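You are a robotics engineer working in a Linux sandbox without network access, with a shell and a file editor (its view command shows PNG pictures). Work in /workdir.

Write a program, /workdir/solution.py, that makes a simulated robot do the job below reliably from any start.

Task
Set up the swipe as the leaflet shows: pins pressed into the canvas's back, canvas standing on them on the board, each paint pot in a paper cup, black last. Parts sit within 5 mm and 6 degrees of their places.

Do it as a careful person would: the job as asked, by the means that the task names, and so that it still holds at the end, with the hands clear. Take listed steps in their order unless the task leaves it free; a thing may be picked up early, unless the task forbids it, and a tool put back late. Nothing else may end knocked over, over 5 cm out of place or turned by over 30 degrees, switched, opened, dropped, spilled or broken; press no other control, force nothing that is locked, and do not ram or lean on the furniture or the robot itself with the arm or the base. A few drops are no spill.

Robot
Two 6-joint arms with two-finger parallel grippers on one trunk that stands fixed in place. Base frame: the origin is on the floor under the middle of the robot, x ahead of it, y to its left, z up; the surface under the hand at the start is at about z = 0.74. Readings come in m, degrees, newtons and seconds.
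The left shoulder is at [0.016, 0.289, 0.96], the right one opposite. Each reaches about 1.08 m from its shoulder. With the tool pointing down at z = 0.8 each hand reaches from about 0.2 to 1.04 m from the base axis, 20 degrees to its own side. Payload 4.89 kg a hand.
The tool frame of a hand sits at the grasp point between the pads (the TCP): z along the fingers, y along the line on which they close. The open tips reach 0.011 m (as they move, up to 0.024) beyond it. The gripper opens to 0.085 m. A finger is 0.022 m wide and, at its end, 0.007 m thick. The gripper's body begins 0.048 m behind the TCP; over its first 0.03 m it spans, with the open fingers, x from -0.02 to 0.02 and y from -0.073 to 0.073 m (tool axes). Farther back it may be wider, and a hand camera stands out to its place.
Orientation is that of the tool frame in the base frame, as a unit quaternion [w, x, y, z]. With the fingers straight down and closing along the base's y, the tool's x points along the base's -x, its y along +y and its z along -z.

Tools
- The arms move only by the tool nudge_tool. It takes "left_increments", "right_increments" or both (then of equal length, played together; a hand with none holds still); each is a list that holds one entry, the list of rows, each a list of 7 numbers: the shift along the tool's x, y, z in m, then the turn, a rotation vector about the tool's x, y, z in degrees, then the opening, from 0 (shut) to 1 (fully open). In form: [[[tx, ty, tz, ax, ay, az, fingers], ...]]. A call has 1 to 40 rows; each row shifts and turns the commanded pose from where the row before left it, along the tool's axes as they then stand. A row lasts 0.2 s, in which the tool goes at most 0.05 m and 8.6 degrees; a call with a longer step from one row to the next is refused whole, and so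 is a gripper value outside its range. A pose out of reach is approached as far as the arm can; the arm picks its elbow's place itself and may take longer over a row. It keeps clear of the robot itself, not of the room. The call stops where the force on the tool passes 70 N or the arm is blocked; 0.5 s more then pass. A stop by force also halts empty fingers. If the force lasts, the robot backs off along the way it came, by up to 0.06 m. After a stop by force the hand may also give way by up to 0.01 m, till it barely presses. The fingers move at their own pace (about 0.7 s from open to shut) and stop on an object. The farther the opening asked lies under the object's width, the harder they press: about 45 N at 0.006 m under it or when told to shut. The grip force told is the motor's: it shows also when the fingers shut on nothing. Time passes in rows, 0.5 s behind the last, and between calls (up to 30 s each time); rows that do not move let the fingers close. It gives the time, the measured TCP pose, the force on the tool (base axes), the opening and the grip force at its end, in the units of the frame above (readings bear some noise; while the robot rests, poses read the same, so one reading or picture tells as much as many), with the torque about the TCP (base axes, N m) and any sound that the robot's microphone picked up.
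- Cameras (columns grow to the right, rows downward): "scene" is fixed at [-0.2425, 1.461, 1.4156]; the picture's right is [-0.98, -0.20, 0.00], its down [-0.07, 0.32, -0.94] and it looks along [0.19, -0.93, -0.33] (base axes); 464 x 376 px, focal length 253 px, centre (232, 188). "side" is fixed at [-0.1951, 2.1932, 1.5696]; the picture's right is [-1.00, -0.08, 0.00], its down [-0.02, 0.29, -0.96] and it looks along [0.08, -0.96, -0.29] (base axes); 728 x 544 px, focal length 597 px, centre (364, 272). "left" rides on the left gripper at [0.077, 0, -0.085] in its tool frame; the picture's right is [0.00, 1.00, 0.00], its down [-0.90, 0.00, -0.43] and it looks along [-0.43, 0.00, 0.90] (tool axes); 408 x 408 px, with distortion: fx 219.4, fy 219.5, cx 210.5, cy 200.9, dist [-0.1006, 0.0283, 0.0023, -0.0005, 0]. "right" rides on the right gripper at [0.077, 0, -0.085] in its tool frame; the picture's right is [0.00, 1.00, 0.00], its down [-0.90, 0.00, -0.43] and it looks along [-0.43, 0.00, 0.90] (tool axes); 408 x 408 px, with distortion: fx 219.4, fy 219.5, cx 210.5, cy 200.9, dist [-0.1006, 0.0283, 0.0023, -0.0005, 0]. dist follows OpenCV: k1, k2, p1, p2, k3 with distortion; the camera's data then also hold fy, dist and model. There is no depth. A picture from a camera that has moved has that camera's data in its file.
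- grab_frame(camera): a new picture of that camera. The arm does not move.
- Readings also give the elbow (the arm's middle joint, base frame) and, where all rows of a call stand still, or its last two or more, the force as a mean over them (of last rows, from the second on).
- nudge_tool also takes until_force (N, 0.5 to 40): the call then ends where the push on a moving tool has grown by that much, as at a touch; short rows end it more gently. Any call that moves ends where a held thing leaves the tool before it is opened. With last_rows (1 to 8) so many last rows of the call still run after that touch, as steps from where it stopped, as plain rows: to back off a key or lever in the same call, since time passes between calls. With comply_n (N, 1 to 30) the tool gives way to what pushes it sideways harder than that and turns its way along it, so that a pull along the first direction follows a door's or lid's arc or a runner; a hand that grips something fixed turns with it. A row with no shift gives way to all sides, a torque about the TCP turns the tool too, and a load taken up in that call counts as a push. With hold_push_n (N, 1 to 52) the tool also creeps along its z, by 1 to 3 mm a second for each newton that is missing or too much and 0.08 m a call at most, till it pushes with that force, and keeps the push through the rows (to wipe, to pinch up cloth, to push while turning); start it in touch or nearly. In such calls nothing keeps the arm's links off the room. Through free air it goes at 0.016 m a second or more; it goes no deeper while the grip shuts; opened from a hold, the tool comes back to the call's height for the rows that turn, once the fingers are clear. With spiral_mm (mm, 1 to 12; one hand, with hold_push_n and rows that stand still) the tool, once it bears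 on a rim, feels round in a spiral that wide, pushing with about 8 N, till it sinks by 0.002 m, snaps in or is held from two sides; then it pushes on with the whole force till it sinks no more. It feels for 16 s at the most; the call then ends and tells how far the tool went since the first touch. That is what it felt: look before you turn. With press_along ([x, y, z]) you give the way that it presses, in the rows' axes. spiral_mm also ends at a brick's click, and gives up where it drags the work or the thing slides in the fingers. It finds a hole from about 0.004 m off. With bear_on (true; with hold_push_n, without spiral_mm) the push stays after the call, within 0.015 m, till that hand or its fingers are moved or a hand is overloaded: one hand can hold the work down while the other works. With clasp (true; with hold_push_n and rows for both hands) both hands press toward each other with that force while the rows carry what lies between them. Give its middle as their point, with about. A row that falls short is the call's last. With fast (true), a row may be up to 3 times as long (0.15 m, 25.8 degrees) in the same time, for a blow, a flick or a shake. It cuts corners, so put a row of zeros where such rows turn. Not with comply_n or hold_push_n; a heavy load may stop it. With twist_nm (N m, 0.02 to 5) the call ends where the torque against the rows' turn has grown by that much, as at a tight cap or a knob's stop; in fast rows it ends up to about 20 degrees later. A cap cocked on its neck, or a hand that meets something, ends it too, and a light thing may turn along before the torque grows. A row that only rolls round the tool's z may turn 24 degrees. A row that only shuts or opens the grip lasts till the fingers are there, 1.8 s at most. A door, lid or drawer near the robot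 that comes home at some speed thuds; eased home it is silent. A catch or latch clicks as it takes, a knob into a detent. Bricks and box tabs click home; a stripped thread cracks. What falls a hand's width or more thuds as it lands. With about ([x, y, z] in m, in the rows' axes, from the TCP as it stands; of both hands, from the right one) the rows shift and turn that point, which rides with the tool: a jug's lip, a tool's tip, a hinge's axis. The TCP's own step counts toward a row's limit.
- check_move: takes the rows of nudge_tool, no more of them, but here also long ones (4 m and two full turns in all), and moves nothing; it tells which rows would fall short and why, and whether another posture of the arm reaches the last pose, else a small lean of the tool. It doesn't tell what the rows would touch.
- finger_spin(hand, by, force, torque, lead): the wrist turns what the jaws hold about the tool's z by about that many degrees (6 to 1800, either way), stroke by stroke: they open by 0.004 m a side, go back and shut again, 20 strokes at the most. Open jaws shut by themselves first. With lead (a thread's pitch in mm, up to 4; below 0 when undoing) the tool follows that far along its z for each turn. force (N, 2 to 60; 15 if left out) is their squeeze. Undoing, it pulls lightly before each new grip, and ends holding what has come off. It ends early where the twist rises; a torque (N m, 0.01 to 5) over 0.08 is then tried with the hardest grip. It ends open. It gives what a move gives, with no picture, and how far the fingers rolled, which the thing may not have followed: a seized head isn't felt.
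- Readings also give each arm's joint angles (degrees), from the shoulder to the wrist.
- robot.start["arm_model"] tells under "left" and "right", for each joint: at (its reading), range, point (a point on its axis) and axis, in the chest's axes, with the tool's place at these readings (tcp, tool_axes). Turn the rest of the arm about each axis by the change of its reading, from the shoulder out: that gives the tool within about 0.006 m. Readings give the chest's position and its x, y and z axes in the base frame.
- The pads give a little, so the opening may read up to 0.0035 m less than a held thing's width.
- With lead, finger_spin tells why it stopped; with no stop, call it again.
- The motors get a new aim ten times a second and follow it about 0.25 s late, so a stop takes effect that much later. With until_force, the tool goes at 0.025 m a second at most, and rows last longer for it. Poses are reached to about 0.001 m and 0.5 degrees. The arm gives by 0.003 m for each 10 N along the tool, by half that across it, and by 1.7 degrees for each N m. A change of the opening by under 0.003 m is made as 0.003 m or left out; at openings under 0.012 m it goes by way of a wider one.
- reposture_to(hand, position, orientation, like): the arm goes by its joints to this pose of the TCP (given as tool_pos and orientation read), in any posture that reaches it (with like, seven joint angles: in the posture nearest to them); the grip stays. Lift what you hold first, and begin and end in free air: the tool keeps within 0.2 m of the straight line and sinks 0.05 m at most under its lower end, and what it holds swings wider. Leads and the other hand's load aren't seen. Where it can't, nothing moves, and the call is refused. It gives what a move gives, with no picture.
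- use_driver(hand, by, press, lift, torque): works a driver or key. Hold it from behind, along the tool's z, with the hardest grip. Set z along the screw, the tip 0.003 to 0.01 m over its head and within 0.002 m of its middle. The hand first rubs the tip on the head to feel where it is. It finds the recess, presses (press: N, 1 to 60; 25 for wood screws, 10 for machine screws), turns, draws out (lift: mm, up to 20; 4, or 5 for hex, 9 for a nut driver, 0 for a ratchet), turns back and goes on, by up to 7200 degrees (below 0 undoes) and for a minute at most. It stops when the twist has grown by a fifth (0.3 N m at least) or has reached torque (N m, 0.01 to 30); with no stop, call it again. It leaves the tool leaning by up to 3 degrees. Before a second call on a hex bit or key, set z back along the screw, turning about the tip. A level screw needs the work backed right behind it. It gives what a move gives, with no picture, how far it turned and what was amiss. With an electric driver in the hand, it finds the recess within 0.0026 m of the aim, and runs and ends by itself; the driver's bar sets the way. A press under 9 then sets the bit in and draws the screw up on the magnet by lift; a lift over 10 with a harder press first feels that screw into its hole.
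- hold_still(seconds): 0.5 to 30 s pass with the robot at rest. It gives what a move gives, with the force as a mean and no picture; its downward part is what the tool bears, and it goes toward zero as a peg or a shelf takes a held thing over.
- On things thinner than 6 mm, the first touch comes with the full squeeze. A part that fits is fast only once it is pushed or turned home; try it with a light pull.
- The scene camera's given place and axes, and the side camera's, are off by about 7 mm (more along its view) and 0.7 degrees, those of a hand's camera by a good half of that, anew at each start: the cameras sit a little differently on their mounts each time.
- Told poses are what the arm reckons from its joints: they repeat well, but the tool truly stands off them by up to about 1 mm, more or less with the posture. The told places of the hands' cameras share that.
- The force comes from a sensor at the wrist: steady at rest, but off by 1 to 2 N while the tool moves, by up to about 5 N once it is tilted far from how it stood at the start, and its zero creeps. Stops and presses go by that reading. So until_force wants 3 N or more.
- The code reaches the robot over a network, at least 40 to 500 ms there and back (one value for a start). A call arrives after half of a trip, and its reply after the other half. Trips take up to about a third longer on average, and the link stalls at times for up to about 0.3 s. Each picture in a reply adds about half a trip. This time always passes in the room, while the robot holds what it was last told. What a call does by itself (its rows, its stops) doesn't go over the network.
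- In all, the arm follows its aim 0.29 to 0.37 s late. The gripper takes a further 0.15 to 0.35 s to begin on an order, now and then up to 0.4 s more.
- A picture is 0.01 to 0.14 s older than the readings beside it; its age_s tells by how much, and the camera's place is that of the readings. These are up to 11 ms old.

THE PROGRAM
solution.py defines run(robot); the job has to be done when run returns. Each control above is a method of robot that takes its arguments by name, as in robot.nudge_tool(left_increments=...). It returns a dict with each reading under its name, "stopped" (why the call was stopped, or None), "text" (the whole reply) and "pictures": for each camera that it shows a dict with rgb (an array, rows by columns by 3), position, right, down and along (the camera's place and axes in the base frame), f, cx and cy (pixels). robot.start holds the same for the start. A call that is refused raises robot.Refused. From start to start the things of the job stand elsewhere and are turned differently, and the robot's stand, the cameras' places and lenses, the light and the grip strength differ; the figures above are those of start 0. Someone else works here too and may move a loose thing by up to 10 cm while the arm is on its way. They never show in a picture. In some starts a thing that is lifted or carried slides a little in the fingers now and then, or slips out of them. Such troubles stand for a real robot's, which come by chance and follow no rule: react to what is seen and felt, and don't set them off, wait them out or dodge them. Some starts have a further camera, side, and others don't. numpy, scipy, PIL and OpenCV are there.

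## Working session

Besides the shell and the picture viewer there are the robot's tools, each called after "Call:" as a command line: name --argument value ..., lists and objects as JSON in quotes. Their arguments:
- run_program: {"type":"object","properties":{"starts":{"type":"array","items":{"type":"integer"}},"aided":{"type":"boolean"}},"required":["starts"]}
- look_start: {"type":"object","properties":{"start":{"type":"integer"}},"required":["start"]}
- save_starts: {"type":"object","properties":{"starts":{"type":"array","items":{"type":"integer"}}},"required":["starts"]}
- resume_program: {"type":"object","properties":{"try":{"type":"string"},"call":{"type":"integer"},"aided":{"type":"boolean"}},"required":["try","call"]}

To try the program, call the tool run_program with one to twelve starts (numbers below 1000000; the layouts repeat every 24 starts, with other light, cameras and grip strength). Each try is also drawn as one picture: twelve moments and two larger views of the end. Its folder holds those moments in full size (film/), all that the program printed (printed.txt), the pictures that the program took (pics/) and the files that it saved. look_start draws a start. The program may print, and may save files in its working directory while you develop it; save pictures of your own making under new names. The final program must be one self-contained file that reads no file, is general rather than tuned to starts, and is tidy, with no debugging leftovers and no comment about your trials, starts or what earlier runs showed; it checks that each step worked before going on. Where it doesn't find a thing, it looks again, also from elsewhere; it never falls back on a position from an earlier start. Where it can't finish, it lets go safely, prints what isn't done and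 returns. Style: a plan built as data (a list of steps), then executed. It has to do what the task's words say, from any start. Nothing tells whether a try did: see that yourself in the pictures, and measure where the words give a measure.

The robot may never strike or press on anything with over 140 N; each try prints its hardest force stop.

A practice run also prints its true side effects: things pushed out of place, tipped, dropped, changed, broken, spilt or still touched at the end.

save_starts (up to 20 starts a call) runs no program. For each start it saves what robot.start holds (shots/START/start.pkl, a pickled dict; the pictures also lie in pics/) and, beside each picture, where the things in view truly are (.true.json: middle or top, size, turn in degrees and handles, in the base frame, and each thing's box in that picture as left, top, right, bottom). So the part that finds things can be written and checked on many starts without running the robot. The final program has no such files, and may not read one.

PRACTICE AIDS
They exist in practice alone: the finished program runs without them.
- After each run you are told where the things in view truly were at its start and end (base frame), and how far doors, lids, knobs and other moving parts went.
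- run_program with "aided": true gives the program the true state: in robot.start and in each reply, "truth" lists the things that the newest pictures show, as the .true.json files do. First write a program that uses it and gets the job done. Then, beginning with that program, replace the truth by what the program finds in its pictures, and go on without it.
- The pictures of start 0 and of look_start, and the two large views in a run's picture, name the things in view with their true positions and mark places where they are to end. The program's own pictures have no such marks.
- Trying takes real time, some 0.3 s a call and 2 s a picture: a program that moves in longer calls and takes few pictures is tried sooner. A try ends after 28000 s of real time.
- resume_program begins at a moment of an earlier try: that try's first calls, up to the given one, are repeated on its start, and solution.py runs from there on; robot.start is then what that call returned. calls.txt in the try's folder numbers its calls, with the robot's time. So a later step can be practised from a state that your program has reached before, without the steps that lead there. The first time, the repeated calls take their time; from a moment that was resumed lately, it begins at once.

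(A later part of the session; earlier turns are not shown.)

```bash
cd /workdir && ls && wc -l src/*.py debug.py && cat src/a_geometry.py src/b_arms.py
```

```text
G.pkl
all.txt
ana.py
build.sh
debug.py
dev.py
exp.py
feat.py
held.pkl
heldtest.py
layouts.pkl
lib.py
log.txt
main.py
mode.py
mount_left.pkl
mount_right.pkl
oval.py
pics
pinheld.pkl
pinheld.py
pinrev.pkl
pinrev.py
plantest.py
rack.pkl
racktest.py
resume.sh
runs
seg.sh
shots
solution.py
src
src_v1
src_v2
src_v3
src_v4
start0
sumlog.sh
t1.py
t10.py
t2.py
t3.py
t4.py
t5.py
t6.py
t7.py
t8.py
t9.py
tmp1.py
tools.py
troubles.sh
up.log
up.pkl
upana.py
upana2.py
upana3.py
upfeat.py
x.py
   146 src/a_geometry.py
   197 src/b_arms.py
   310 src/c_vision.py
   290 src/d_things.py
   178 src/e_scene.py
   155 src/f_planner.py
   665 src/g_steps.py
    45 src/h_plan.py
    80 debug.py
  2066 total
"""Sets up a paint swipe: pins into the canvas, canvas onto the board, cups into the rack, pots into the cups."""
import copy
import itertools
from collections import Counter
from contextlib import suppress
from dataclasses import dataclass, replace
from functools import cached_property, partial

import cv2
import numpy as np
from scipy.ndimage import gaussian_filter, gaussian_filter1d
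from scipy.optimize import least_squares
from scipy.spatial.transform import Rotation

# ---------------------------------------------------------------- the kit (metres; heights are in the base frame)

TABLE = 0.74

CANVAS_HALF, CANVAS_THICK, CANVAS_BAR = np.array([0.1525, 0.051]), 0.022, 0.03
CANVAS_BOX, CANVAS_BACK = np.append(CANVAS_HALF, CANVAS_THICK / 2), TABLE + CANVAS_THICK
CORNERS = np.array([[-1, -1], [-1, 1], [1, -1], [1, 1]])
HOLES = CORNERS * [0.1385, 0.037]

# The board's frame lies amid its four spots; x runs along it and y points to the rack.
WELLS = np.array([[0.068 * k, 0.114] for k in range(-2, 3)])
SPOT_RADIUS, WELL_RADIUS = 0.012, 0.0237
SPOT_FLOOR, BOARD_TOP, WELL_EDGE, RACK_TOP, WELL_FLOOR = TABLE + np.array([0.0135, 0.016, 0.032, 0.034, 0.012])
LEAFLET_ORDER = ("green", "magenta", "teal", "violet", "black")

BLOCK_BOX, BLOCK_TOP = np.array([0.09, 0.024, 0.0105]), TABLE + 0.021

# Outlines as distances from the top and radii; a pin's needle goes on from its body to the full length.
OUTLINES = {
    "pin": np.array([[0, 9.2], [0.8, 9.8], [4, 9.8], [6.7, 6.3], [22.7, 7], [29.2, 12.6], [30.7, 12.6]]) / 1000,
    "cup": np.array([[0, 26.5], [1.3, 26.6], [2.6, 25.3], [55, 19.3]]) / 1000,
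    "pot": np.array([[0, 29], [8, 29], [9, 27], [76, 16.5]]) / 1000,
}
# The height of the middle and the slope of the axis of a thing that lies on its side, and of a pin whose needle rests on an edge.
LYING, PROPPED = {"pin": (0.0115, 5.0), "cup": (0.0228, -7.7), "pot": (0.0232, -10.4)}, (0.0147, 20.5)
PIN_BODY, PIN_LENGTH = 0.031, 0.044
CANVAS_FACE = SPOT_FLOOR + PIN_BODY + CANVAS_THICK

CUP_HIGH, CUP_RIM, ASKEW_HEIGHT = 0.055, 0.0255, WELL_FLOOR + 0.036
POT_HIGH, LID_DISC = 0.076, 0.0203

# The heights of the things' tops in their places, and how far they must be lifted to pass over the others.
SEATED = {"pin": CANVAS_BACK + PIN_BODY, "cup": WELL_FLOOR + CUP_HIGH, "pot": WELL_FLOOR + 0.005 + POT_HIGH}
RISES = {"pin": 0.05, "cup": 0.08, "pot": 0.08}

UP = np.array([0.0, 0.0, 1.0])
FINGERS_DOWN = np.diag([-1.0, 1.0, -1.0])


class Trouble(Exception):
    """Something didn't work out; the step is to be tried again."""


class Slip(Trouble):
    """A move ended because the fingers lost the feel of what they held."""


# ---------------------------------------------------------------- geometry

def unit(v):
    v = np.asarray(v, float)
    return v / np.linalg.norm(v, axis=-1, keepdims=True)


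def rot(axis, deg):
    """Rotation matrices about the axis "x", "y" or "z"."""
    i = "xyz".index(axis)
    j, k = (i + 1) % 3, (i + 2) % 3
    angle = np.radians(deg)
    matrix = np.zeros(np.shape(angle) + (3, 3))
    matrix[..., i, i] = 1
    matrix[..., j, j] = matrix[..., k, k] = np.cos(angle)
    matrix[..., k, j], matrix[..., j, k] = np.sin(angle), -np.sin(angle)
    return matrix


def turn_of(matrix):
    """Rotation vector of a matrix, in degrees."""
    return np.degrees(Rotation.from_matrix(matrix).as_rotvec())


def turn_by(vector):
    return Rotation.from_rotvec(np.radians(vector)).as_matrix()


def turn_onto(a, b):
    """The shortest rotation that takes one direction to another."""
    return turn_by(unit(np.cross(a, b) + [1e-12, 0, 0]) * angle_between(a, b))


def angle_between(a, b):
    return float(np.degrees(np.arctan2(np.linalg.norm(np.cross(a, b)), np.dot(a, b))))


def heading(deg, rise=0.0):
    return (rot("z", deg) @ rot("y", -rise))[..., 0]


def bearing(v):
    return float(np.degrees(np.arctan2(v[1], v[0])))


def wrap(deg, period=360):
    return (deg + period / 2) % period - period / 2


def at_height(xy, z):
    xy = np.asarray(xy, float)[..., :2]
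    return np.concatenate([xy, np.full(xy.shape[:-1] + (1,), z)], -1)


def apart(a, b):
    """Distance in the table's plane."""
    return np.linalg.norm(np.asarray(a)[..., :2] - np.asarray(b)[..., :2], axis=-1)


def placed(frame, local):
    """Points of a flat frame (x, y, yaw) in the base frame."""
    return np.asarray(local, float) @ rot("z", frame[2])[:2, :2].T + frame[:2]


def fit_frame(local, seen):
    """The flat frame that takes the local points nearest to the seen ones."""
    local, seen = np.asarray(local, float), np.asarray(seen, float)[:, :2]
    a, b = local - local.mean(0), seen - seen.mean(0)
    yaw = bearing([np.sum(a * b), np.sum(a[:, 0] * b[:, 1] - a[:, 1] * b[:, 0])])
    return np.array([*(seen.mean(0) - rot("z", yaw)[:2, :2] @ local.mean(0)), yaw])


def facing(yaw, lean=0.0):
    """Tool pointing down, leaned toward the bearing yaw; the camera rides on the side away from that bearing."""
    return rot("z", yaw) @ rot("y", -np.asarray(lean, float)) @ FINGERS_DOWN


def spokes(count):
    return heading(np.arange(count) * 360 / count)


def lattice(*axes):
    """All combinations of the given values, as rows."""
    return np.array(list(itertools.product(*axes)), float)


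# ---------------------------------------------------------------- arms

SHOULDER = np.array([0.06, 0.42, 0.96])
MIRROR = {"left": np.array([1.0, 1.0, 1.0]), "right": np.array([1.0, -1.0, 1.0])}
UPPER_ARM, FOREARM, WRIST_SIDE, WRIST_OUT, TOOL_LENGTH = 0.425, 0.392, 0.134, 0.1, 0.242
JOINT_RANGE = np.array([[-100, 100], [-40, 105], [10, 155], [0, 268], [25, 155], [-171, 171]])
FULL_GAP = 0.085
OVERHEAD = TABLE + 0.115
CAMERA_AT = np.array([0.0768, 0.0, -0.085])


def joints_for(side, at, axes):
    """Joint angles for tool poses, with the elbow up; not a number where a pose is out of reach."""
    flip = MIRROR[side]
    axes = axes * flip * flip[:, None]
    wrist = at * flip - TOOL_LENGTH * axes[..., 2] - SHOULDER
    radius = np.hypot(wrist[..., 0], wrist[..., 1])
    with np.errstate(invalid="ignore"):
        pan = np.arctan2(wrist[..., 1], wrist[..., 0]) + np.arcsin(WRIST_SIDE / radius)
        local = rot("z", -np.degrees(pan)) @ axes @ FINGERS_DOWN
        pitch = np.arctan2(local[..., 0, 2], local[..., 2, 2])
        out = np.sqrt(radius ** 2 - WRIST_SIDE ** 2) - WRIST_OUT * np.cos(pitch)
        up = wrist[..., 2] + WRIST_OUT * np.sin(pitch)
        elbow = np.arccos((out ** 2 + up ** 2 - UPPER_ARM ** 2 - FOREARM ** 2) / (2 * UPPER_ARM * FOREARM))
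    lift = np.arctan2(out, up) - np.arctan2(FOREARM * np.sin(elbow), UPPER_ARM + FOREARM * np.cos(elbow))
    swing = np.arccos(np.clip(local[..., 1, 2], -1, 1))
    roll = np.arctan2(local[..., 1, 0], local[..., 1, 1])
    return np.degrees(np.stack([-pan, lift, elbow, lift + elbow - pitch, swing, roll], -1))


def axes_for(side, joints):
    """The tool's axes at these joint angles."""
    pan, lift, elbow, bend, swing, roll = np.moveaxis(joints, -1, 0)
    axes = rot("z", -pan) @ rot("y", lift + elbow - bend) @ rot("x", swing - 90) @ rot("z", roll) @ FINGERS_DOWN
    return axes * MIRROR[side] * MIRROR[side][:, None]


def ease(side, at, axes):
    """Degrees that the joint nearest to its limit has left at tool poses; negative where the arm can't take them."""
    joints = joints_for(side, at, axes)
    room = np.minimum(joints - JOINT_RANGE[:, 0], JOINT_RANGE[:, 1] - joints).min(-1)
    folded = 275 - joints[..., 3] - np.maximum(np.abs(joints[..., 4] - 90) - 25, 0)
    return np.nan_to_num(np.minimum(room, folded), nan=-99.0)


def tip_reach(gap):
    """How far the fingertips stand beyond the TCP."""
    return np.sqrt(0.0575 ** 2 - (gap / 2 - 0.0055) ** 2) - 0.0336


def hand_points(gap):
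    """Points on the skin of the fingers, the gripper and the camera, in the tool's frame."""
    inner, tip = gap / 2, tip_reach(gap)
    finger = [lattice([-0.011, -0.0055, 0, 0.0055, 0.011], [inner, inner + 0.008], tip - np.array([0, 0.008, 0.016])),
              lattice([-0.0135, 0, 0.0135], [inner + 0.013], [tip - 0.022]),
              lattice([-0.0135, 0, 0.0135], [inner + 0.022], [tip - 0.034]),
              lattice([-0.02, 0, 0.02], [inner + 0.013, inner + 0.031], [tip - 0.047]),
              lattice([-0.02, 0.02], [0.03, 0.05, 0.07], [-0.06, -0.085])]
    body = [at_height(0.045 * spokes(12), z) for z in (-0.068, -0.11, -0.15)]
    wrist = [at_height(0.06 * spokes(12), z) for z in (-0.19, -0.24, -0.29)]
    camera = CAMERA_AT + lattice(*[[-0.02, 0, 0.02]] * 3)
    return np.vstack([*finger, np.vstack(finger) * [1, -1, 1], *body, *wrist, camera])


class Hand:
    """One arm, with the pose that it was last told, what it carries and what is known of its camera's mount."""

    def __init__(self, robot, side):
        self.robot, self.side, self.reply = robot, side, robot.start
        self.at, self.axes = self.measured()
        self.opening = min(self.gap, FULL_GAP)
        self.load = np.zeros((0, 3))
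        self.mount = np.zeros(6)

    def measured(self):
        w, x, y, z = self.reply[self.side + "_orientation"]
        return np.array(self.reply[self.side + "_tool_pos"], float), Rotation.from_quat([x, y, z, w]).as_matrix()

    @property
    def gap(self):
        return float(self.reply[self.side + "_finger_gap"])

    @property
    def squeeze(self):
        return float(self.reply[self.side + "_gripper_force"])

    @property
    def force(self):
        return np.array(self.reply[self.side + "_contact_force"], float)

    def play(self, poses, pace=0.04, still=2, **options):
        """Goes straight from pose to pose (None pauses); tells why the move was stopped, if it was."""
        rest = [0.0] * 6 + [float(np.clip(self.opening / FULL_GAP, 0, 1))]
        rows, at, axes = [], self.at, self.axes
        for pose in poses:
            if pose is None:
                rows.append((rest, at, axes))
                continue
            shift, turn = pose[0] - at, turn_of(axes.T @ pose[1])
            count = int(max(np.linalg.norm(shift) / pace, np.linalg.norm(turn) / 8)) + 1
            for _ in range(count):
                row = [*map(float, axes.T @ shift / count), *map(float, turn / count), rest[6]]
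                at, axes = at + shift / count, axes @ turn_by(turn / count)
                rows.append((row, at, axes))
        rows += [(rest, at, axes)] * still
        for first in range(0, len(rows), 40):
            part = rows[first:first + 40]
            self.reply = self.robot.nudge_tool(**{self.side + "_increments": [[row for row, _, _ in part]]}, **options)
            self.at, self.axes = part[-1][1:]
            trace(self)
            if self.reply["stopped"] or np.linalg.norm(self.measured()[0] - self.at) > 0.02:
                self.at, self.axes = self.measured()
                return self.reply["stopped"] or "fell short"
        return None

    def go(self, at, axes=None, pace=0.04):
        self.follow([(np.asarray(at, float), self.axes if axes is None else axes)], pace)

    def follow(self, poses, pace=0.04):
        stopped = self.play(poses, pace)
        if stopped:
            raise (Slip if "left the tool" in stopped else Trouble)(f"the {self.side} arm didn't get through: {stopped}")

    def shift(self, by, pace=0.04):
        self.go(self.at + by, pace=pace)

    def arrive(self, at, axes, within=0.0006):
        """Goes to a near pose, making up for how far the arm stands off what it is told."""
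        for _ in range(3):
            now, turned = self.measured()
            if np.linalg.norm(at - now) < within and np.linalg.norm(turn_of(axes @ turned.T)) < 0.6:
                break
            self.go(self.at + at - now, axes @ turned.T @ self.axes, 0.01)

    def feel(self, by, force, pace=0.005):
        """Goes on till the push has grown by a force; tells whether it met something."""
        return self.play([(self.at + by, self.axes)], pace, until_force=force) is not None

    def sink_to(self, z):
        """Goes down by feel, after a touch once more to a little above the height; tells whether it got there."""
        return any(not self.feel(UP * (aim - self.measured()[0][2]), 5) or self.measured()[0][2] < aim + 0.002 for aim in (z, z + 0.0012))

    def fingers(self, gap):
        """Opens or shuts the fingers, going on where a soft thing has made them halt."""
        self.opening = gap
        if self.play([], still=1) and abs(self.gap - gap) > 0.002:
            self.play([], still=1)

    def press(self, force, still=3, **options):
        """Presses straight down; tells whether something snapped home."""
        self.play([], still=still, hold_push_n=force, press_along=[*map(float, -UP @ self.axes)], **options)
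        self.at, self.axes = self.measured()
        return "snap" in self.reply["text"]

    def travel(self, at, axes, floor, upright=False):
        """Goes up till hand and load are above the floor's height, across, and down to a pose."""
        start, goal = joints_for(self.side, self.at, self.axes), joints_for(self.side, at, axes)
        if np.isnan(goal).any():
            raise Trouble(f"the {self.side} arm can't reach {np.round(at, 3)}")
        if np.isnan(start).any():
            start = np.delete(self.reply[self.side + "_joint angles"], 2)
        count = int(max(np.abs(goal - start).max() / 6, np.linalg.norm(at - self.at) / 0.035)) + 1
        shares = np.linspace(0, 1, count + 1)
        turns = axes_for(self.side, start + shares[:, None] * (goal - start))
        places = self.at + shares[:, None] * (at - self.at)
        if upright:
            spins = turns @ self.axes.T
            yaws = np.degrees(np.arctan2(spins[:, 1, 0] - spins[:, 0, 1], spins[:, 0, 0] + spins[:, 1, 1]))
            level = rot("z", yaws) @ self.axes
            if (ease(self.side, places, level) > 0).all():
                turns = level
        lowest = (turns[:, 2] @ np.vstack([hand_points(self.opening), self.load]).T).min(1)
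        places[:, 2] = np.maximum(places[:, 2], floor - lowest)
        for _ in range(15):
            short = np.nan_to_num(joints_for(self.side, places, turns)[:, 2]) < JOINT_RANGE[2, 0]
            places[short, :2] += 0.004 * unit((SHOULDER * MIRROR[self.side] - places[short])[:, :2])
        poses = list(zip(places, turns))
        rise = [None] * 2 * int(places[0, 2] > self.at[2] + 0.005)
        sink = [None] * 2 * int(places[-1, 2] > at[2] + 0.005)
        self.follow(poses[:1] + rise + poses[1:] + sink + [(at, axes)])

    def look(self):
        picture = self.robot.grab_frame(camera=self.side)["pictures"][self.side]
        return View(picture, self.mount, self.gap, *self.measured())

    def peer(self, target, distance, yaw=0.0, lean=0.0):
        """Takes a picture of a point from about the given side, leaning the hand outward as far as its reach needs."""
        outward = rot("z", bearing(target - SHOULDER * MIRROR[self.side]))
        axes = outward @ rot("y", -np.arange(0.0, 60, 4)) @ outward.T @ facing(yaw, lean)
        places = target - axes @ (CAMERA_AT + distance * heading(180, 80))
        fits = np.flatnonzero(ease(self.side, places, axes) > 10)
        if not len(fits):
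            raise Trouble(f"the {self.side} camera can't be brought to {np.round(target, 2)}")
        self.travel(places[fits[0]], axes[fits[0]], OVERHEAD)
        return self.look()
```

```bash
cd /workdir && cat src/g_steps.py
```

```text
# ---------------------------------------------------------------- the work

RESTS = {"left": np.array([0.5, 0.55, 1.05]), "right": np.array([0.5, -0.55, 1.05])}
# Where the cameras search: points of the table, with the hand's yaw and lean.
VANTAGES = [(0.78, 0.15, 0, 6), (0.8, 0.38, 0, 6), (0.98, 0.3, 0, 20), (0.98, 0.0, 0, 20), (0.72, 0.3, 0, -6), (0.72, 0.0, 0, -6),
            (0.85, 0.5, -60, 10), (0.85, 0.2, 60, 10), (0.85, 0.2, -70, 10)]
NEAR_VIEWS = [(-50, 0), (60, 0), (0, -8), (-100, 0)]
TUNING_VIEWS = [(0.3, 0, 0), (0.3, 85, -5), (0.3, -85, -5), (0.28, 0, 28)]
HOVER, PIN_FORCE = 0.04, 26
HANDOVER = np.array([0.745, 0.0, TABLE + 0.125])
TURNOVER = np.array([0.7, 0.0, TABLE + 0.25])
CANVAS_TILT, CANVAS_BITE = 6.0, 0.02


class Job:
    def __init__(self, robot):
        self.left, self.right = self.hands = Hand(robot, "left"), Hand(robot, "right")
        self.scene = Scene()
        self.tuned = []
        self.holder = self.held = self.grasp = None
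        self.lost, self.wary = [], False
        self.vantages, self.angles = itertools.cycle(VANTAGES), itertools.cycle(NEAR_VIEWS)
        self.fast, self.canvas_grip = [False] * len(HOLES), {}
        self.slid = self.canvas_placed = self.reviewed = False

    # ------------------------------------------------------------ getting about

    def rest(self, hand):
        if np.linalg.norm(hand.at - RESTS[hand.side]) > 0.02:
            hand.travel(RESTS[hand.side], facing(0), OVERHEAD)

    def use(self, hand):
        """Gives a hand the table to itself."""
        self.rest(self.right if hand is self.left else self.left)
        return hand

    def hand_near(self, point):
        """The hand to look at a point with: the one that is out already, unless the point lies far on the other side."""
        out = max(self.hands, key=lambda hand: np.linalg.norm(hand.at - RESTS[hand.side]))
        other = self.right if out is self.left else self.left
        return self.use(self.holder or (out if point[1] * MIRROR[out.side][1] > -0.2 else other))

    def move_over(self, hand, at, axes):
        """Travels to a pose, just high enough to pass over all that stands near the way."""
        prisms = self.scene.prisms()
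        way = at_height(np.linspace(hand.at, at, 12), TABLE)
        tops = [prism[6] for prism in prisms if clearance(way, prism[None]).min() < 0.16]
        upright = self.held is not None and self.held.kind != "pin" and self.in_hand().upright
        hand.travel(at, axes, max([TABLE + 0.02, *tops]) + 0.018, upright)

    def overlook(self, hand, target, distance, yaw=0.0, lean=0.0):
        if not len(hand.load):
            hand.opening = FULL_GAP
        return hand.peer(at_height(target, TABLE), distance, yaw, lean)

    def search(self, hand, take_in, found):
        """Looks where something was lost, then over a hand's side of the table from one place after the other, till all is found."""
        side = MIRROR[hand.side][1]
        while self.lost:
            around = self.lost.pop()
            for distance, yaw in ((0.34, 0), (0.42, 50 * side)):
                if not found():
                    take_in(self.overlook(self.hand_near(around), around, distance, yaw, 4), around)
        for x, y, yaw, lean in VANTAGES:
            if not found():
                x, y, yaw, lean = next(self.vantages) if self.wary else (x, y, yaw, lean)
                around = np.array([x, self.scene.board[1] / 2 + side * (y + 0.1 * (side < 0))])
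                take_in(self.overlook(self.use(hand), around, 0.42, side * yaw, lean), around)

    def take_in_left(self, view, around):
        self.scene.note_canvas_and_pins(view, around, 0.36)
        self.scene.note_block(view, around, 0.36)

    def take_in_right(self, view, around):
        scene = self.scene
        scene.note_cups_and_pots(view, around, 0.36)
        if self.wary and (scene.missing("cup") or scene.missing("pot")):
            scene.note_rack(view)
            scene.note_cups_and_pots(view, around, 0.36, list(filter(scene.missing, ("cup", "pot"))))

    def inspect(self, thing):
        """A thing as a near look shows it, with its neighbours brought up to date; where a grasp has missed, the look is from a new side."""
        hand, scene = self.hand_near(thing.at), self.scene
        missed = any(apart(miss.at, thing.middle) < 0.05 for miss in scene.misses)
        for yaw, lean in (next(self.angles) if missed else (0, 4), next(self.angles)):
            view = self.overlook(hand, thing.middle, 0.22 + thing.at[2] - TABLE, yaw * MIRROR[hand.side][1], lean)
            if thing.kind == "pin":
                found = scene.note_canvas_and_pins(view, thing.at, 0)[0]
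                scene.note_block(view, thing.at, 0.2)
            else:
                fallen = thing.lying or scene.ground(thing.at) > TABLE
                found = scene.note_cups_and_pots(view, thing.middle, 0.14, [thing.kind] * int(fallen))
                if scene.ground(thing.at) == RACK_TOP and thing.upright and scene.note_rack(view):
                    found = scene.stock(thing.kind, thing.colour)
            alike = [new for new in found if new in scene.stock(thing.kind, thing.colour) and apart(new.middle, thing.middle) < 0.03]
            if alike:
                return min(alike, key=lambda new: apart(new.middle, thing.middle))
        scene.loose = scene.without(thing).loose
        self.lost.append(thing.middle)
        raise Trouble(f"the {thing.kind} is no longer where it was")

    # ------------------------------------------------------------ getting ready

    def tune_camera(self, hand):
        """Finds the board, and from several views of it how the hand's camera sits on its mount."""
        scene = self.scene
        self.use(hand)
        for y in (0.0, 0.3, -0.3):
            if scene.board is None:
                seen = see_board(self.overlook(hand, [0.82, y], 0.45, 0, 6), [0.82, y], 0.4)
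                scene.board = seen and seen[0]
        if scene.board is None:
            raise Trouble("the board is not found")
        sightings = []
        for distance, yaw, lean in TUNING_VIEWS:
            middle = placed(scene.board, [0, 0.04])
            view = self.overlook(hand, middle, distance, yaw, lean)
            seen = see_board(view, middle, 0.24)
            if seen:
                scene.board = seen[0]
                sightings.append((view, seen[1]))
        if len(sightings) < 3:
            scene.board = None
            raise Trouble("the board was seen too seldom")
        mount, frame, error = tune_mount(sightings, scene.board)
        note("   mount", hand.side, mount, frame, error)
        if error > 0.6:
            raise Trouble("the views of the board disagree")
        hand.mount[:], scene.board = mount, frame
        scene.note_rack(sightings[0][0])
        self.tuned.append(hand)

    def find_board(self, hand):
        """Looks for the board again; what is on it goes along."""
        scene = self.scene
        for yaw, lean in ((0, 6), (40, 15), (-40, 15)):
            middle = placed(scene.board, [0, 0.07])
            view = self.overlook(hand, middle, 0.4, yaw, lean)
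            if scene.confirm_board(view):
                return
            filled = see_pots(view, SEATED["pot"], middle, 0.3) + see_cups(view, SEATED["cup"], middle, 0.3)
            seen = see_board(view, middle, 0.3, filled)
            if seen:
                scene.board = seen[0]
                if scene.standing is not None:
                    scene.standing = scene.board.copy()
                return
        raise Trouble("the board is not found")

    # ------------------------------------------------------------ small things

    def in_hand(self):
        """The held thing in the base frame."""
        at, axes = self.holder.measured()
        return Thing(self.held.kind, at + axes @ self.held.at, axes @ self.held.axis, self.held.colour, self.held.score)

    def grasp_now(self):
        return Grasp(self.holder, self.grasp.style, *self.holder.measured(), 0.0)

    def hold(self, thing):
        at, axes = self.holder.measured()
        self.held = Thing(thing.kind, (thing.at - at) @ axes, thing.axis @ axes, thing.colour, thing.score)
        self.holder.load = self.held.rings().reshape(-1, 3)

    def gripping(self):
        """Whether the fingers' readings speak for a thing between them; a cup is too soft to tell."""
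        hand, style = self.holder, self.grasp.style
        return self.held.kind == "cup" or hand.gap > min(style.closing + 0.001, style.width - 0.004) and hand.squeeze > 5

    def forget_held(self):
        self.holder.load = np.zeros((0, 3))
        self.holder = self.held = None

    def check_hold(self):
        """Sees how the held thing sits in the fingers now, and gives the picture."""
        hand, thing = self.holder, self.in_hand()
        view = hand.look()
        seen = see_held(view, thing)
        note("   tight", (seen.at - thing.at) @ view.tool_axes * 1000, round(seen.score, 2), round(seen.evidence, 2), hand.gap, hand.squeeze)
        if not self.gripping() or thing.kind == "cup" and seen.evidence < 0.27 and hand.squeeze < 0.4:
            truth_note(view, thing, None)
            self.forget_held()
            self.lost.append(thing.middle)
            raise Trouble(f"the {thing.kind} has slipped out")
        truth_note(view, thing, seen)
        self.slid = seen.score < 0.45
        if seen.score > 0.55:
            self.hold(seen)
        return view

    def carry(self, at, axes):
        """Takes the held thing to a pose of the tool, and gives the picture from there."""
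        for _ in range(3):
            try:
                self.move_over(self.holder, at, axes)
                view = self.check_hold()
                self.scene.misses = [miss for miss in self.scene.misses if miss is not self.grasp]
                return view
            except Slip:
                self.check_hold()
        raise Trouble(f"the {self.held.kind} doesn't stay in the fingers")

    def pick(self, thing, grasp):
        hand, style = self.use(grasp.hand), grasp.style
        self.scene.misses.append(grasp)
        hand.opening = style.opening
        self.move_over(hand, grasp.at + UP * HOVER, grasp.axes)
        exact = thing.refit(hand.look(), leeway([0.002, 0.002, 0], [0, 0, 5]), 0.004)
        note("   hover", thing.kind, (exact.at - thing.at) * 1000, angle_between(exact.axis, thing.axis), round(exact.score, 2), round(exact.evidence, 2))
        if exact.score < 0.35 or exact.evidence < 0.25:
            raise Trouble(f"the {thing.kind} is no longer where it was")
        turn = turn_onto(thing.axis, exact.axis)
        at, axes = exact.at + turn @ (grasp.at - thing.at), turn @ grasp.axes
        hand.arrive(at + UP * HOVER, axes, 0.001)
        if not hand.sink_to(at[2]):
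            raise Trouble(f"the fingers met something on their way to the {thing.kind}")
        hand.fingers(style.closing)
        across = axes[:, 1] @ exact.axis
        if thing.lying and abs(across) < 0.5:
            exact = centred(thing.kind, exact.middle, unit(exact.axis - axes[:, 1] * across), thing.colour)
        self.holder, self.grasp = hand, grasp
        self.hold(exact)
        if not self.gripping():
            self.forget_held()
            hand.fingers(style.opening)
            raise Trouble(f"the fingers missed the {thing.kind}")
        self.scene.loose.remove(thing)

    def placing(self, goal):
        """The tool pose that brings the held thing to a goal."""
        hand = self.holder
        places, axes, costs, ways = placings(self.scene, self.grasp_now(), self.in_hand(), goal)
        costs += np.abs(wrap(np.arange(len(costs)) * 10.0)) / (50 if apart(hand.at, goal.at) < 0.06 else 400)
        costs += 5 * np.maximum(1 - ways @ goal.axis, 0) ** 0.5
        if not np.isfinite(costs.min()):
            raise Trouble(f"there is no room to put the {goal.kind} down")
        return places[costs.argmin()], axes[costs.argmin()]

    def let_go(self):
        """Opens the fingers and lifts them clear."""
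        hand = self.holder
        hand.fingers(min(max(hand.gap, 2 * OUTLINES[self.held.kind][0, 1]) + 0.011, FULL_GAP))
        self.forget_held()
        hand.shift(UP * HOVER, 0.012)

    def lay_down(self, goal):
        """Leaves the held thing on the table."""
        hand = self.holder
        at, axes = self.placing(goal)
        self.carry(at + UP * 0.025, axes)
        at, axes = self.placing(goal)
        hand.arrive(at + UP * 0.02, axes, 0.002)
        hand.feel(UP * (at[2] - hand.measured()[0][2] - (0.002 if goal.kind == "cup" else 0.008)), 4, 0.003)
        left = self.in_hand()
        self.scene.loose.append(centred(goal.kind, at_height(left.middle, goal.middle[2]), goal.axis, left.colour))
        self.let_go()
        return self.scene.loose[-1]

    def make_room(self, place, reach, things):
        """Takes one of some loose things that is near another, or near a goal, to a free spot."""
        near = [other for other in things if other is not place and apart(other.middle, place.middle) < reach]
        for other in sorted(near, key=lambda other: apart(other.middle, place.middle)):
            if way_station(self.scene, self.hands, other, place, onward=False):
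                other = self.inspect(other)
                station = way_station(self.scene, self.hands, other, place, onward=False)
                if station:
                    note("   room", other.kind, other.colour, other.at, station[2].at)
                    self.pick(other, station[1])
                    return self.lay_down(station[2])
        return None

    def fetch(self, goal):
        """Picks up a thing for a goal so that it can go there, moving it or its neighbours to a better place first if it has to."""
        scene = self.scene
        self.make_room(goal, 0.045, [thing for thing in scene.loose if scene.ground(thing.middle) > TABLE])
        if not scene.stock(goal.kind, goal.colour):
            raise Trouble(f"no {goal.kind} for it is found")
        thing = min(scene.stock(goal.kind, goal.colour),
                    key=lambda thing: getattr(direct_grasp(scene, self.hands, thing, goal), "cost", 20) - 5 * thing.score
                    + 3 * sum(apart(miss.at, thing.middle) < 0.05 for miss in scene.misses))
        for _ in range(5):
            thing = self.inspect(thing)
            grasp = direct_grasp(scene, self.hands, thing, goal)
            station = way_station(scene, self.hands, thing, goal) if grasp is None or grasp.cost > 9 else None
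            note("   plan", thing.kind, thing.colour, thing.at, thing.axis, round(thing.score, 2))
            note("     ", grasp and (grasp.hand.side, grasp.style.opening, round(grasp.cost, 1), round(angle_between(grasp.axes[:, 2], -UP))),
                 station and (round(station[0], 1), station[1].hand.side, station[1].style.skews, round(angle_between(station[1].axes[:, 2], -UP)), station[2].at, station[2].axis))
            if grasp and not (station and station[0] < grasp.cost):
< truncated lines 290-366 >
...hand(), see_hole(view, goal.at, 0.008)
            note("   hole", hole, goal.at)
            if self.slid:
                raise Trouble("the pin has slid in the fingers")
            if hole is None:
                self.look_at_holes(self.holder)
                if scene.holes[k] != "empty":
                    raise Trouble("the hole isn't free")
            elif angle_between(pin.axis, -UP) < 4:
                return view.tool_at + hole - (pin.at + pin.axis * PIN_LENGTH), view.tool_axes
        raise Trouble("the pin can't be aimed at its hole")

    # ------------------------------------------------------------ canvas

    def hold_canvas(self, hand, at, axes):
        """Notes where the canvas is in a hand; its z points out of its back."""
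        tool_at, tool_axes = hand.measured()
        self.canvas_grip[hand] = (at - tool_at) @ tool_axes, tool_axes.T @ axes
        corners = np.vstack([lattice(*[[-1, 1]] * 3) * CANVAS_BOX, at_height(HOLES, CANVAS_BOX[2] + PIN_BODY)])
        hand.load = self.canvas_grip[hand][0] + corners @ self.canvas_grip[hand][1].T

    def release_canvas(self, hand, gap):
        hand.fingers(gap)
        del self.canvas_grip[hand]
        hand.load = np.zeros((0, 3))

    def canvas_pose(self, hand):
        if hand.gap < hand.opening + 0.004:
            self.release_canvas(hand, 0.05)
            raise Trouble("the canvas has slipped out")
        (at, axes), (offset, turn) = hand.measured(), self.canvas_grip[hand]
        return at + axes @ offset, axes @ turn

    def tool_for_canvas(self, hand, at, axes):
        offset, turn = self.canvas_grip[hand]
        return at - axes @ turn.T @ offset, axes @ turn.T

    def grip_canvas(self, hand, width, at, axes):
        hand.fingers(width - 0.012)
        if abs(hand.gap - width + 0.002) > 0.003:
            hand.fingers(width + 0.025)
            raise Trouble("the fingers missed the canvas")
        self.hold_canvas(hand, at, axes)

    def lift_canvas(self):
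        """The left hand takes the canvas by a long bar and holds it out with that bar on the far side."""
        hand, scene = self.use(self.left), self.scene
        frame, style, options = scene.lying, Style(0, 0.005, CANVAS_BAR + 0.015, 0, CANVAS_BAR), []
        middle = at_height(frame, TABLE + CANVAS_BOX[2])
        for bar, half, lean in itertools.product((-1, 1), (0, 180), (-20, -10, 0, 10, 20)):
            axes, turn = facing(frame[2] + half, lean), rot("z", -90 * bar - frame[2])
            at = grip_place(Thing("bar", at_height(placed(frame, [0, bar * (CANVAS_HALF[1] - CANVAS_BAR / 2)]), CANVAS_BACK - 0.006), UP), style, axes)
            out = HANDOVER + turn @ (at - middle), turn @ axes
            cost = pose_costs(scene.prisms(), hand, at[None], axes[None], style.opening, 0.1)[0]
            cost += pose_costs(scene.prisms(), hand, out[0][None], out[1][None], style.opening, HOVER)[0] + abs(lean) / 20
            options.append((cost, at, axes, out))
        cost, at, axes, out = min(options, key=lambda option: option[0])
        if not np.isfinite(cost):
            raise Trouble("there is no way to take the canvas")
        hand.opening = style.opening
        self.move_over(hand, at + UP * 0.06, axes)
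        seen, share = fit_slab(hand.look(), CANVAS_BOX, frame, CANVAS_BACK, 0.003)
        note("   canvas hover", seen - frame, share, cost)
        if share < 0.45 or apart(seen, frame) > 0.004:
            raise Trouble("the canvas is no longer where it was")
        hand.arrive(at + UP * 0.025, axes, 0.001)
        if not hand.sink_to(at[2]):
            raise Trouble("the fingers met something on their way to the canvas")
        self.grip_canvas(hand, CANVAS_BAR, middle, rot("z", frame[2]))
        scene.lying = None
        hand.shift(UP * 0.02, 0.01)
        hand.travel(*out, HANDOVER[2] - CANVAS_BOX[2] - 0.005, upright=True)

    def edge_grip(self, at, axes, roll):
        """The right hand's pose on the near long edge of the canvas."""
        ahead = axes[:, 1] * np.sign(axes[0, 1])
        normal = axes[:, 2] * np.sign(axes[2, 2]) * roll
        return at + ahead * (CANVAS_BITE - CANVAS_HALF[1] - tip_reach(CANVAS_THICK)), np.column_stack([np.cross(normal, ahead), normal, ahead])

    def grip_edge(self, at, axes, roll):
        """The right hand, from just before the canvas's near edge, slides onto it and shuts."""
        hand, (grip, level) = self.right, self.edge_grip(at, axes, roll)
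        ahead = heading(bearing(level[:, 2])) * 0.04
        hand.go(grip - ahead, level)
        hand.arrive(grip - ahead, level, 0.0015)
        if hand.feel(ahead, 5):
            hand.shift(-ahead)
            raise Trouble("the fingers met the canvas's edge")
        self.grip_canvas(hand, CANVAS_THICK, at, axes)

    def hand_canvas_over(self):
        left, right = self.left, self.right
        at, axes = self.canvas_pose(left)
        grip, level = self.edge_grip(at, axes, 1)
        right.opening = 0.055
        if apart(right.at, grip) > 0.15:
            right.travel(grip + [-0.09, -0.22, 0.1], level, OVERHEAD)
        right.go(grip + [-0.09, 0, 0.05], level)
        seen = fit_box(right.look(), CANVAS_BOX, at, axes, leeway([0.004, 0.002, 0.004], [1, 6, 1], axes), 0.012)
        note("   handover", (seen[0] - at) * 1000, turn_of(seen[1] @ axes.T), seen[2])
        self.grip_edge(*(seen[:2] if seen[2] > 0.5 else (at, axes)), 1)
        self.release_canvas(left, CANVAS_BAR + 0.015)
        left.shift(UP * 0.07, 0.02)
        left.travel(RESTS["left"], facing(0), left.at[2] - 0.03)

    def retake_canvas(self):
        """The right hand takes the canvas that stands on its pins."""
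        hand, (at, axes) = self.use(self.right), self.canvas_on_toes(self.scene.standing, rot("x", 180))
        grip, level = self.edge_grip(at, axes, -1)
        hand.opening = 0.05
        self.move_over(hand, grip - heading(bearing(level[:, 2])) * 0.05, level)
        self.grip_edge(at, axes, -1)
        self.scene.standing = None
        hand.shift(UP * 0.015, 0.01)

    def turn_canvas_over(self):
        rolls = [(TURNOVER, facing(0, 90) @ rot("z", roll)) for roll in (90, 45, 0, -45, -90)]
        self.right.follow([rolls[0], None, *rolls[1:]])

    def canvas_on_toes(self, frame, like):
        """The canvas's pose in a frame on the board, face up and tipped forward onto its far pins, the way round that is like some axes."""
        toe = np.array([0, HOLES[-1, 1] + OUTLINES["pin"][0, 1], -CANVAS_BOX[2] - PIN_BODY])
        tipped = rot("z", frame[2]) @ rot("x", -CANVAS_TILT)
        at = at_height(placed(frame, toe[:2]), SPOT_FLOOR) - tipped @ toe
        return at, max((tipped @ rot(axis, 180) for axis in "xy"), key=lambda flipped: np.trace(flipped.T @ like))

    def tool_over_spots(self):
        return self.tool_for_canvas(self.right, *self.canvas_on_toes(self.scene.board, self.canvas_pose(self.right)[1]))

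    def watch_board(self, yaw=0.0):
        if not self.canvas_grip:
            self.use(self.left)
        return self.overlook(self.left, placed(self.scene.board, [0, 0.02]), 0.38, yaw, 4)

    def set_canvas_down(self):
        hand, scene = self.right, self.scene
        at, axes = self.tool_over_spots()
        hand.follow([(at_height(at, max(hand.at[2], at[2] + 0.015)), axes), None, (at + UP * 0.015, axes)], 0.03)
        for _ in range(4):
            view = self.watch_board()
            if not scene.confirm_board(view):
                hand.shift(UP * 0.04)
                self.find_board(self.left)
                view = self.watch_board()
            at, axes = self.canvas_pose(hand)
            seen = fit_box(view, CANVAS_BOX, at, axes, leeway([0.006, 0.006, 0.0007], [0.5, 0.5, 4], axes), 0.015)
            note("   canvas in hand", (seen[0] - at) * 1000, turn_of(seen[1] @ axes.T), seen[2])
            if seen[2] < 0.5:
                raise Trouble("the canvas is not seen in the fingers")
            self.hold_canvas(hand, *seen[:2])
            at, axes = self.tool_over_spots()
            moved = apart(hand.measured()[0], at) + 0.15 * np.radians(np.linalg.norm(turn_of(axes @ hand.measured()[1].T)))
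            hand.arrive(at + UP * 0.012, axes)
            if moved < 0.006:
                break
        hand.feel(-UP * 0.018, 4, 0.002)
        note("   canvas down", (hand.measured()[0] - at) * 1000)
        self.release_canvas(hand, 0.05)
        scene.standing = scene.board.copy()
        hand.shift(-heading(bearing(axes[:, 2])) * 0.05, 0.01)
        hand.shift(UP * 0.1)

    def look_at_canvas(self):
        """Sees where the canvas is, unless a hand holds it."""
        scene = self.scene
        self.canvas_placed = False
        if self.canvas_grip or scene.standing is None:
            return self.look_at_holes()
        for yaw in (0, -50):
            view = self.watch_board(yaw)
            if not scene.confirm_board(view):
                self.find_board(self.left)
            frame, share = fit_slab(view, CANVAS_BOX, scene.standing, CANVAS_FACE, 0.01)
            note("   standing", frame, scene.board, share)
            if share < 0.55:
                frame = see_slab(view, "pale", CANVAS_BOX, CANVAS_FACE, scene.standing, 0.15)
            if frame is not None:
                scene.standing = np.array([*frame[:2], scene.board[2] + wrap(frame[2] - scene.board[2], 180)])
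                self.canvas_placed = apart(placed(scene.standing, HOLES), placed(scene.board, HOLES)).max() < 0.004
                return
        scene.standing = None
        raise Trouble("the canvas is not seen on the board")

    def stand_canvas(self):
        scene = self.scene
        if not self.canvas_grip and scene.standing is not None:
            self.retake_canvas()
        if not self.canvas_grip:
            self.search(self.left, self.take_in_left, lambda: scene.lying is not None)
            if scene.lying is None:
                raise Trouble("the canvas is not found")
            self.lift_canvas()
        if self.left in self.canvas_grip:
            self.hand_canvas_over()
        if self.canvas_pose(self.right)[1][2, 2] > 0:
            self.turn_canvas_over()
        self.set_canvas_down()

    # ------------------------------------------------------------ cups and pots

    def look_at_well(self, k):
        """Looks at the rack till it is plain what a well holds."""
        scene = self.scene
        for yaw, lean in ((0, 0), next(self.angles), next(self.angles)):
            well = scene.home("cup", k).at
            hand = self.hand_near(well)
            view = self.overlook(hand, well, 0.3, yaw, lean + 8)
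            if k in scene.note_rack(view):
                scene.note_cups_and_pots(view, well, 0.2)
                return
            if not scene.confirm_board(view):
                self.find_board(hand)
            elif any(not cup.upright and apart(cup.middle, well) < 0.045 for cup in scene.note_cups_and_pots(view, well, 0.1, ["cup"])):
                scene.wells[k] = "empty" if scene.wells[k] == "unknown" else scene.wells[k]
                return
        raise Trouble("it can't be seen what the well holds")

    def fill_well(self, kind, k):
        """Puts a cup into a well, or the pot that the leaflet shows into the cup there."""
        scene, before = self.scene, "empty" if kind == "cup" else "cup"
        if scene.wells[k] == before:
            self.search(self.right, self.take_in_right, lambda: not scene.missing("cup") and not scene.missing("pot"))
        if scene.wells[k] != before:
            return
        self.reviewed = False
        self.fetch(scene.home(kind, k))
        hand, trusted = self.holder, False
        for _ in range(4):
            at, axes = self.placing(scene.home(kind, k))
            view = self.carry(at + UP * RISES[kind], axes)
            if not scene.confirm_board(view) and not trusted and angle_between(view.pose()[1][:, 2], -UP) < 50:
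                self.find_board(hand)
                trusted = True
            elif angle_between(self.in_hand().axis, -UP) < 5:
                at, axes = self.placing(scene.home(kind, k))
                hand.arrive(at + UP * 0.065, axes, 0.001)
                hand.feel(-UP * (0.067 if kind == "cup" else 0.075), 4)
                note("   down", (hand.measured()[0] - at) * 1000)
                if kind == "pot" and 0.0015 < hand.measured()[0][2] - at[2] < 0.012:
                    hand.feel(-UP * 0.015, 9)
                    note("   down again", (hand.measured()[0] - at) * 1000)
                if hand.measured()[0][2] < at[2] + 0.005:
                    scene.wells[k] = "unknown"
                    return self.let_go()
        raise Trouble(f"the {kind} doesn't go into its place")

    # ------------------------------------------------------------ at the end, and after a trouble

    def review(self):
        """Looks the whole set-up over once more."""
        self.use(self.left)
        self.look_at_canvas()
        unseen = set(range(len(WELLS))) - set(self.scene.note_rack(self.overlook(self.left, self.scene.home("cup", 2).at, 0.36, 0, 8)))
        for k in unseen:
            self.look_at_well(k)
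        self.reviewed = True

    def put_aside(self):
        """Leaves the held thing in a free place, as it rests best, or else as it is held."""
        hand, thing = self.holder, self.in_hand()
        spots = free_spots(self.scene, thing, thing.at)
        for spot in spots:
            options = leavings(self.scene, self.grasp_now(), thing, spot)
            if options:
                return self.lay_down(min(options, key=lambda option: option[0])[1])
        self.carry(spots[0] + UP * 0.1, hand.axes)
        hand.feel(-UP * 0.1, 4)
        self.lost.append(spots[0])
        return self.let_go()

    def recover(self):
        """Leaves the hands clear of the table, and empty but for the canvas."""
        self.wary = True
        for _ in range(3):
            try:
                if self.held:
                    self.check_hold()
                    self.put_aside()
                for hand in self.hands:
                    if hand not in self.canvas_grip and hand.at[2] < OVERHEAD:
                        hand.shift(UP * HOVER, 0.015)
                return
            except Trouble as trouble:
                print(f"Getting clear: {trouble}")

    def give_up(self):
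        """Sets the canvas down if a hand still holds it, and takes the hands away."""
        with suppress(Trouble):
            for hand in list(self.canvas_grip):
                hand.feel(UP * (TABLE - hand.at[2]), 5)
                self.release_canvas(hand, 0.05)
                hand.follow([(hand.at - 0.05 * hand.axes[:, 2] + UP * rise, hand.axes) for rise in (0, 0.1)], 0.015)
            self.clear_hands()

    def clear_hands(self):
        for hand in self.hands:
            self.rest(hand)

    def hands_clear(self):
        return all(np.linalg.norm(hand.at - RESTS[hand.side]) < 0.02 for hand in self.hands)
```

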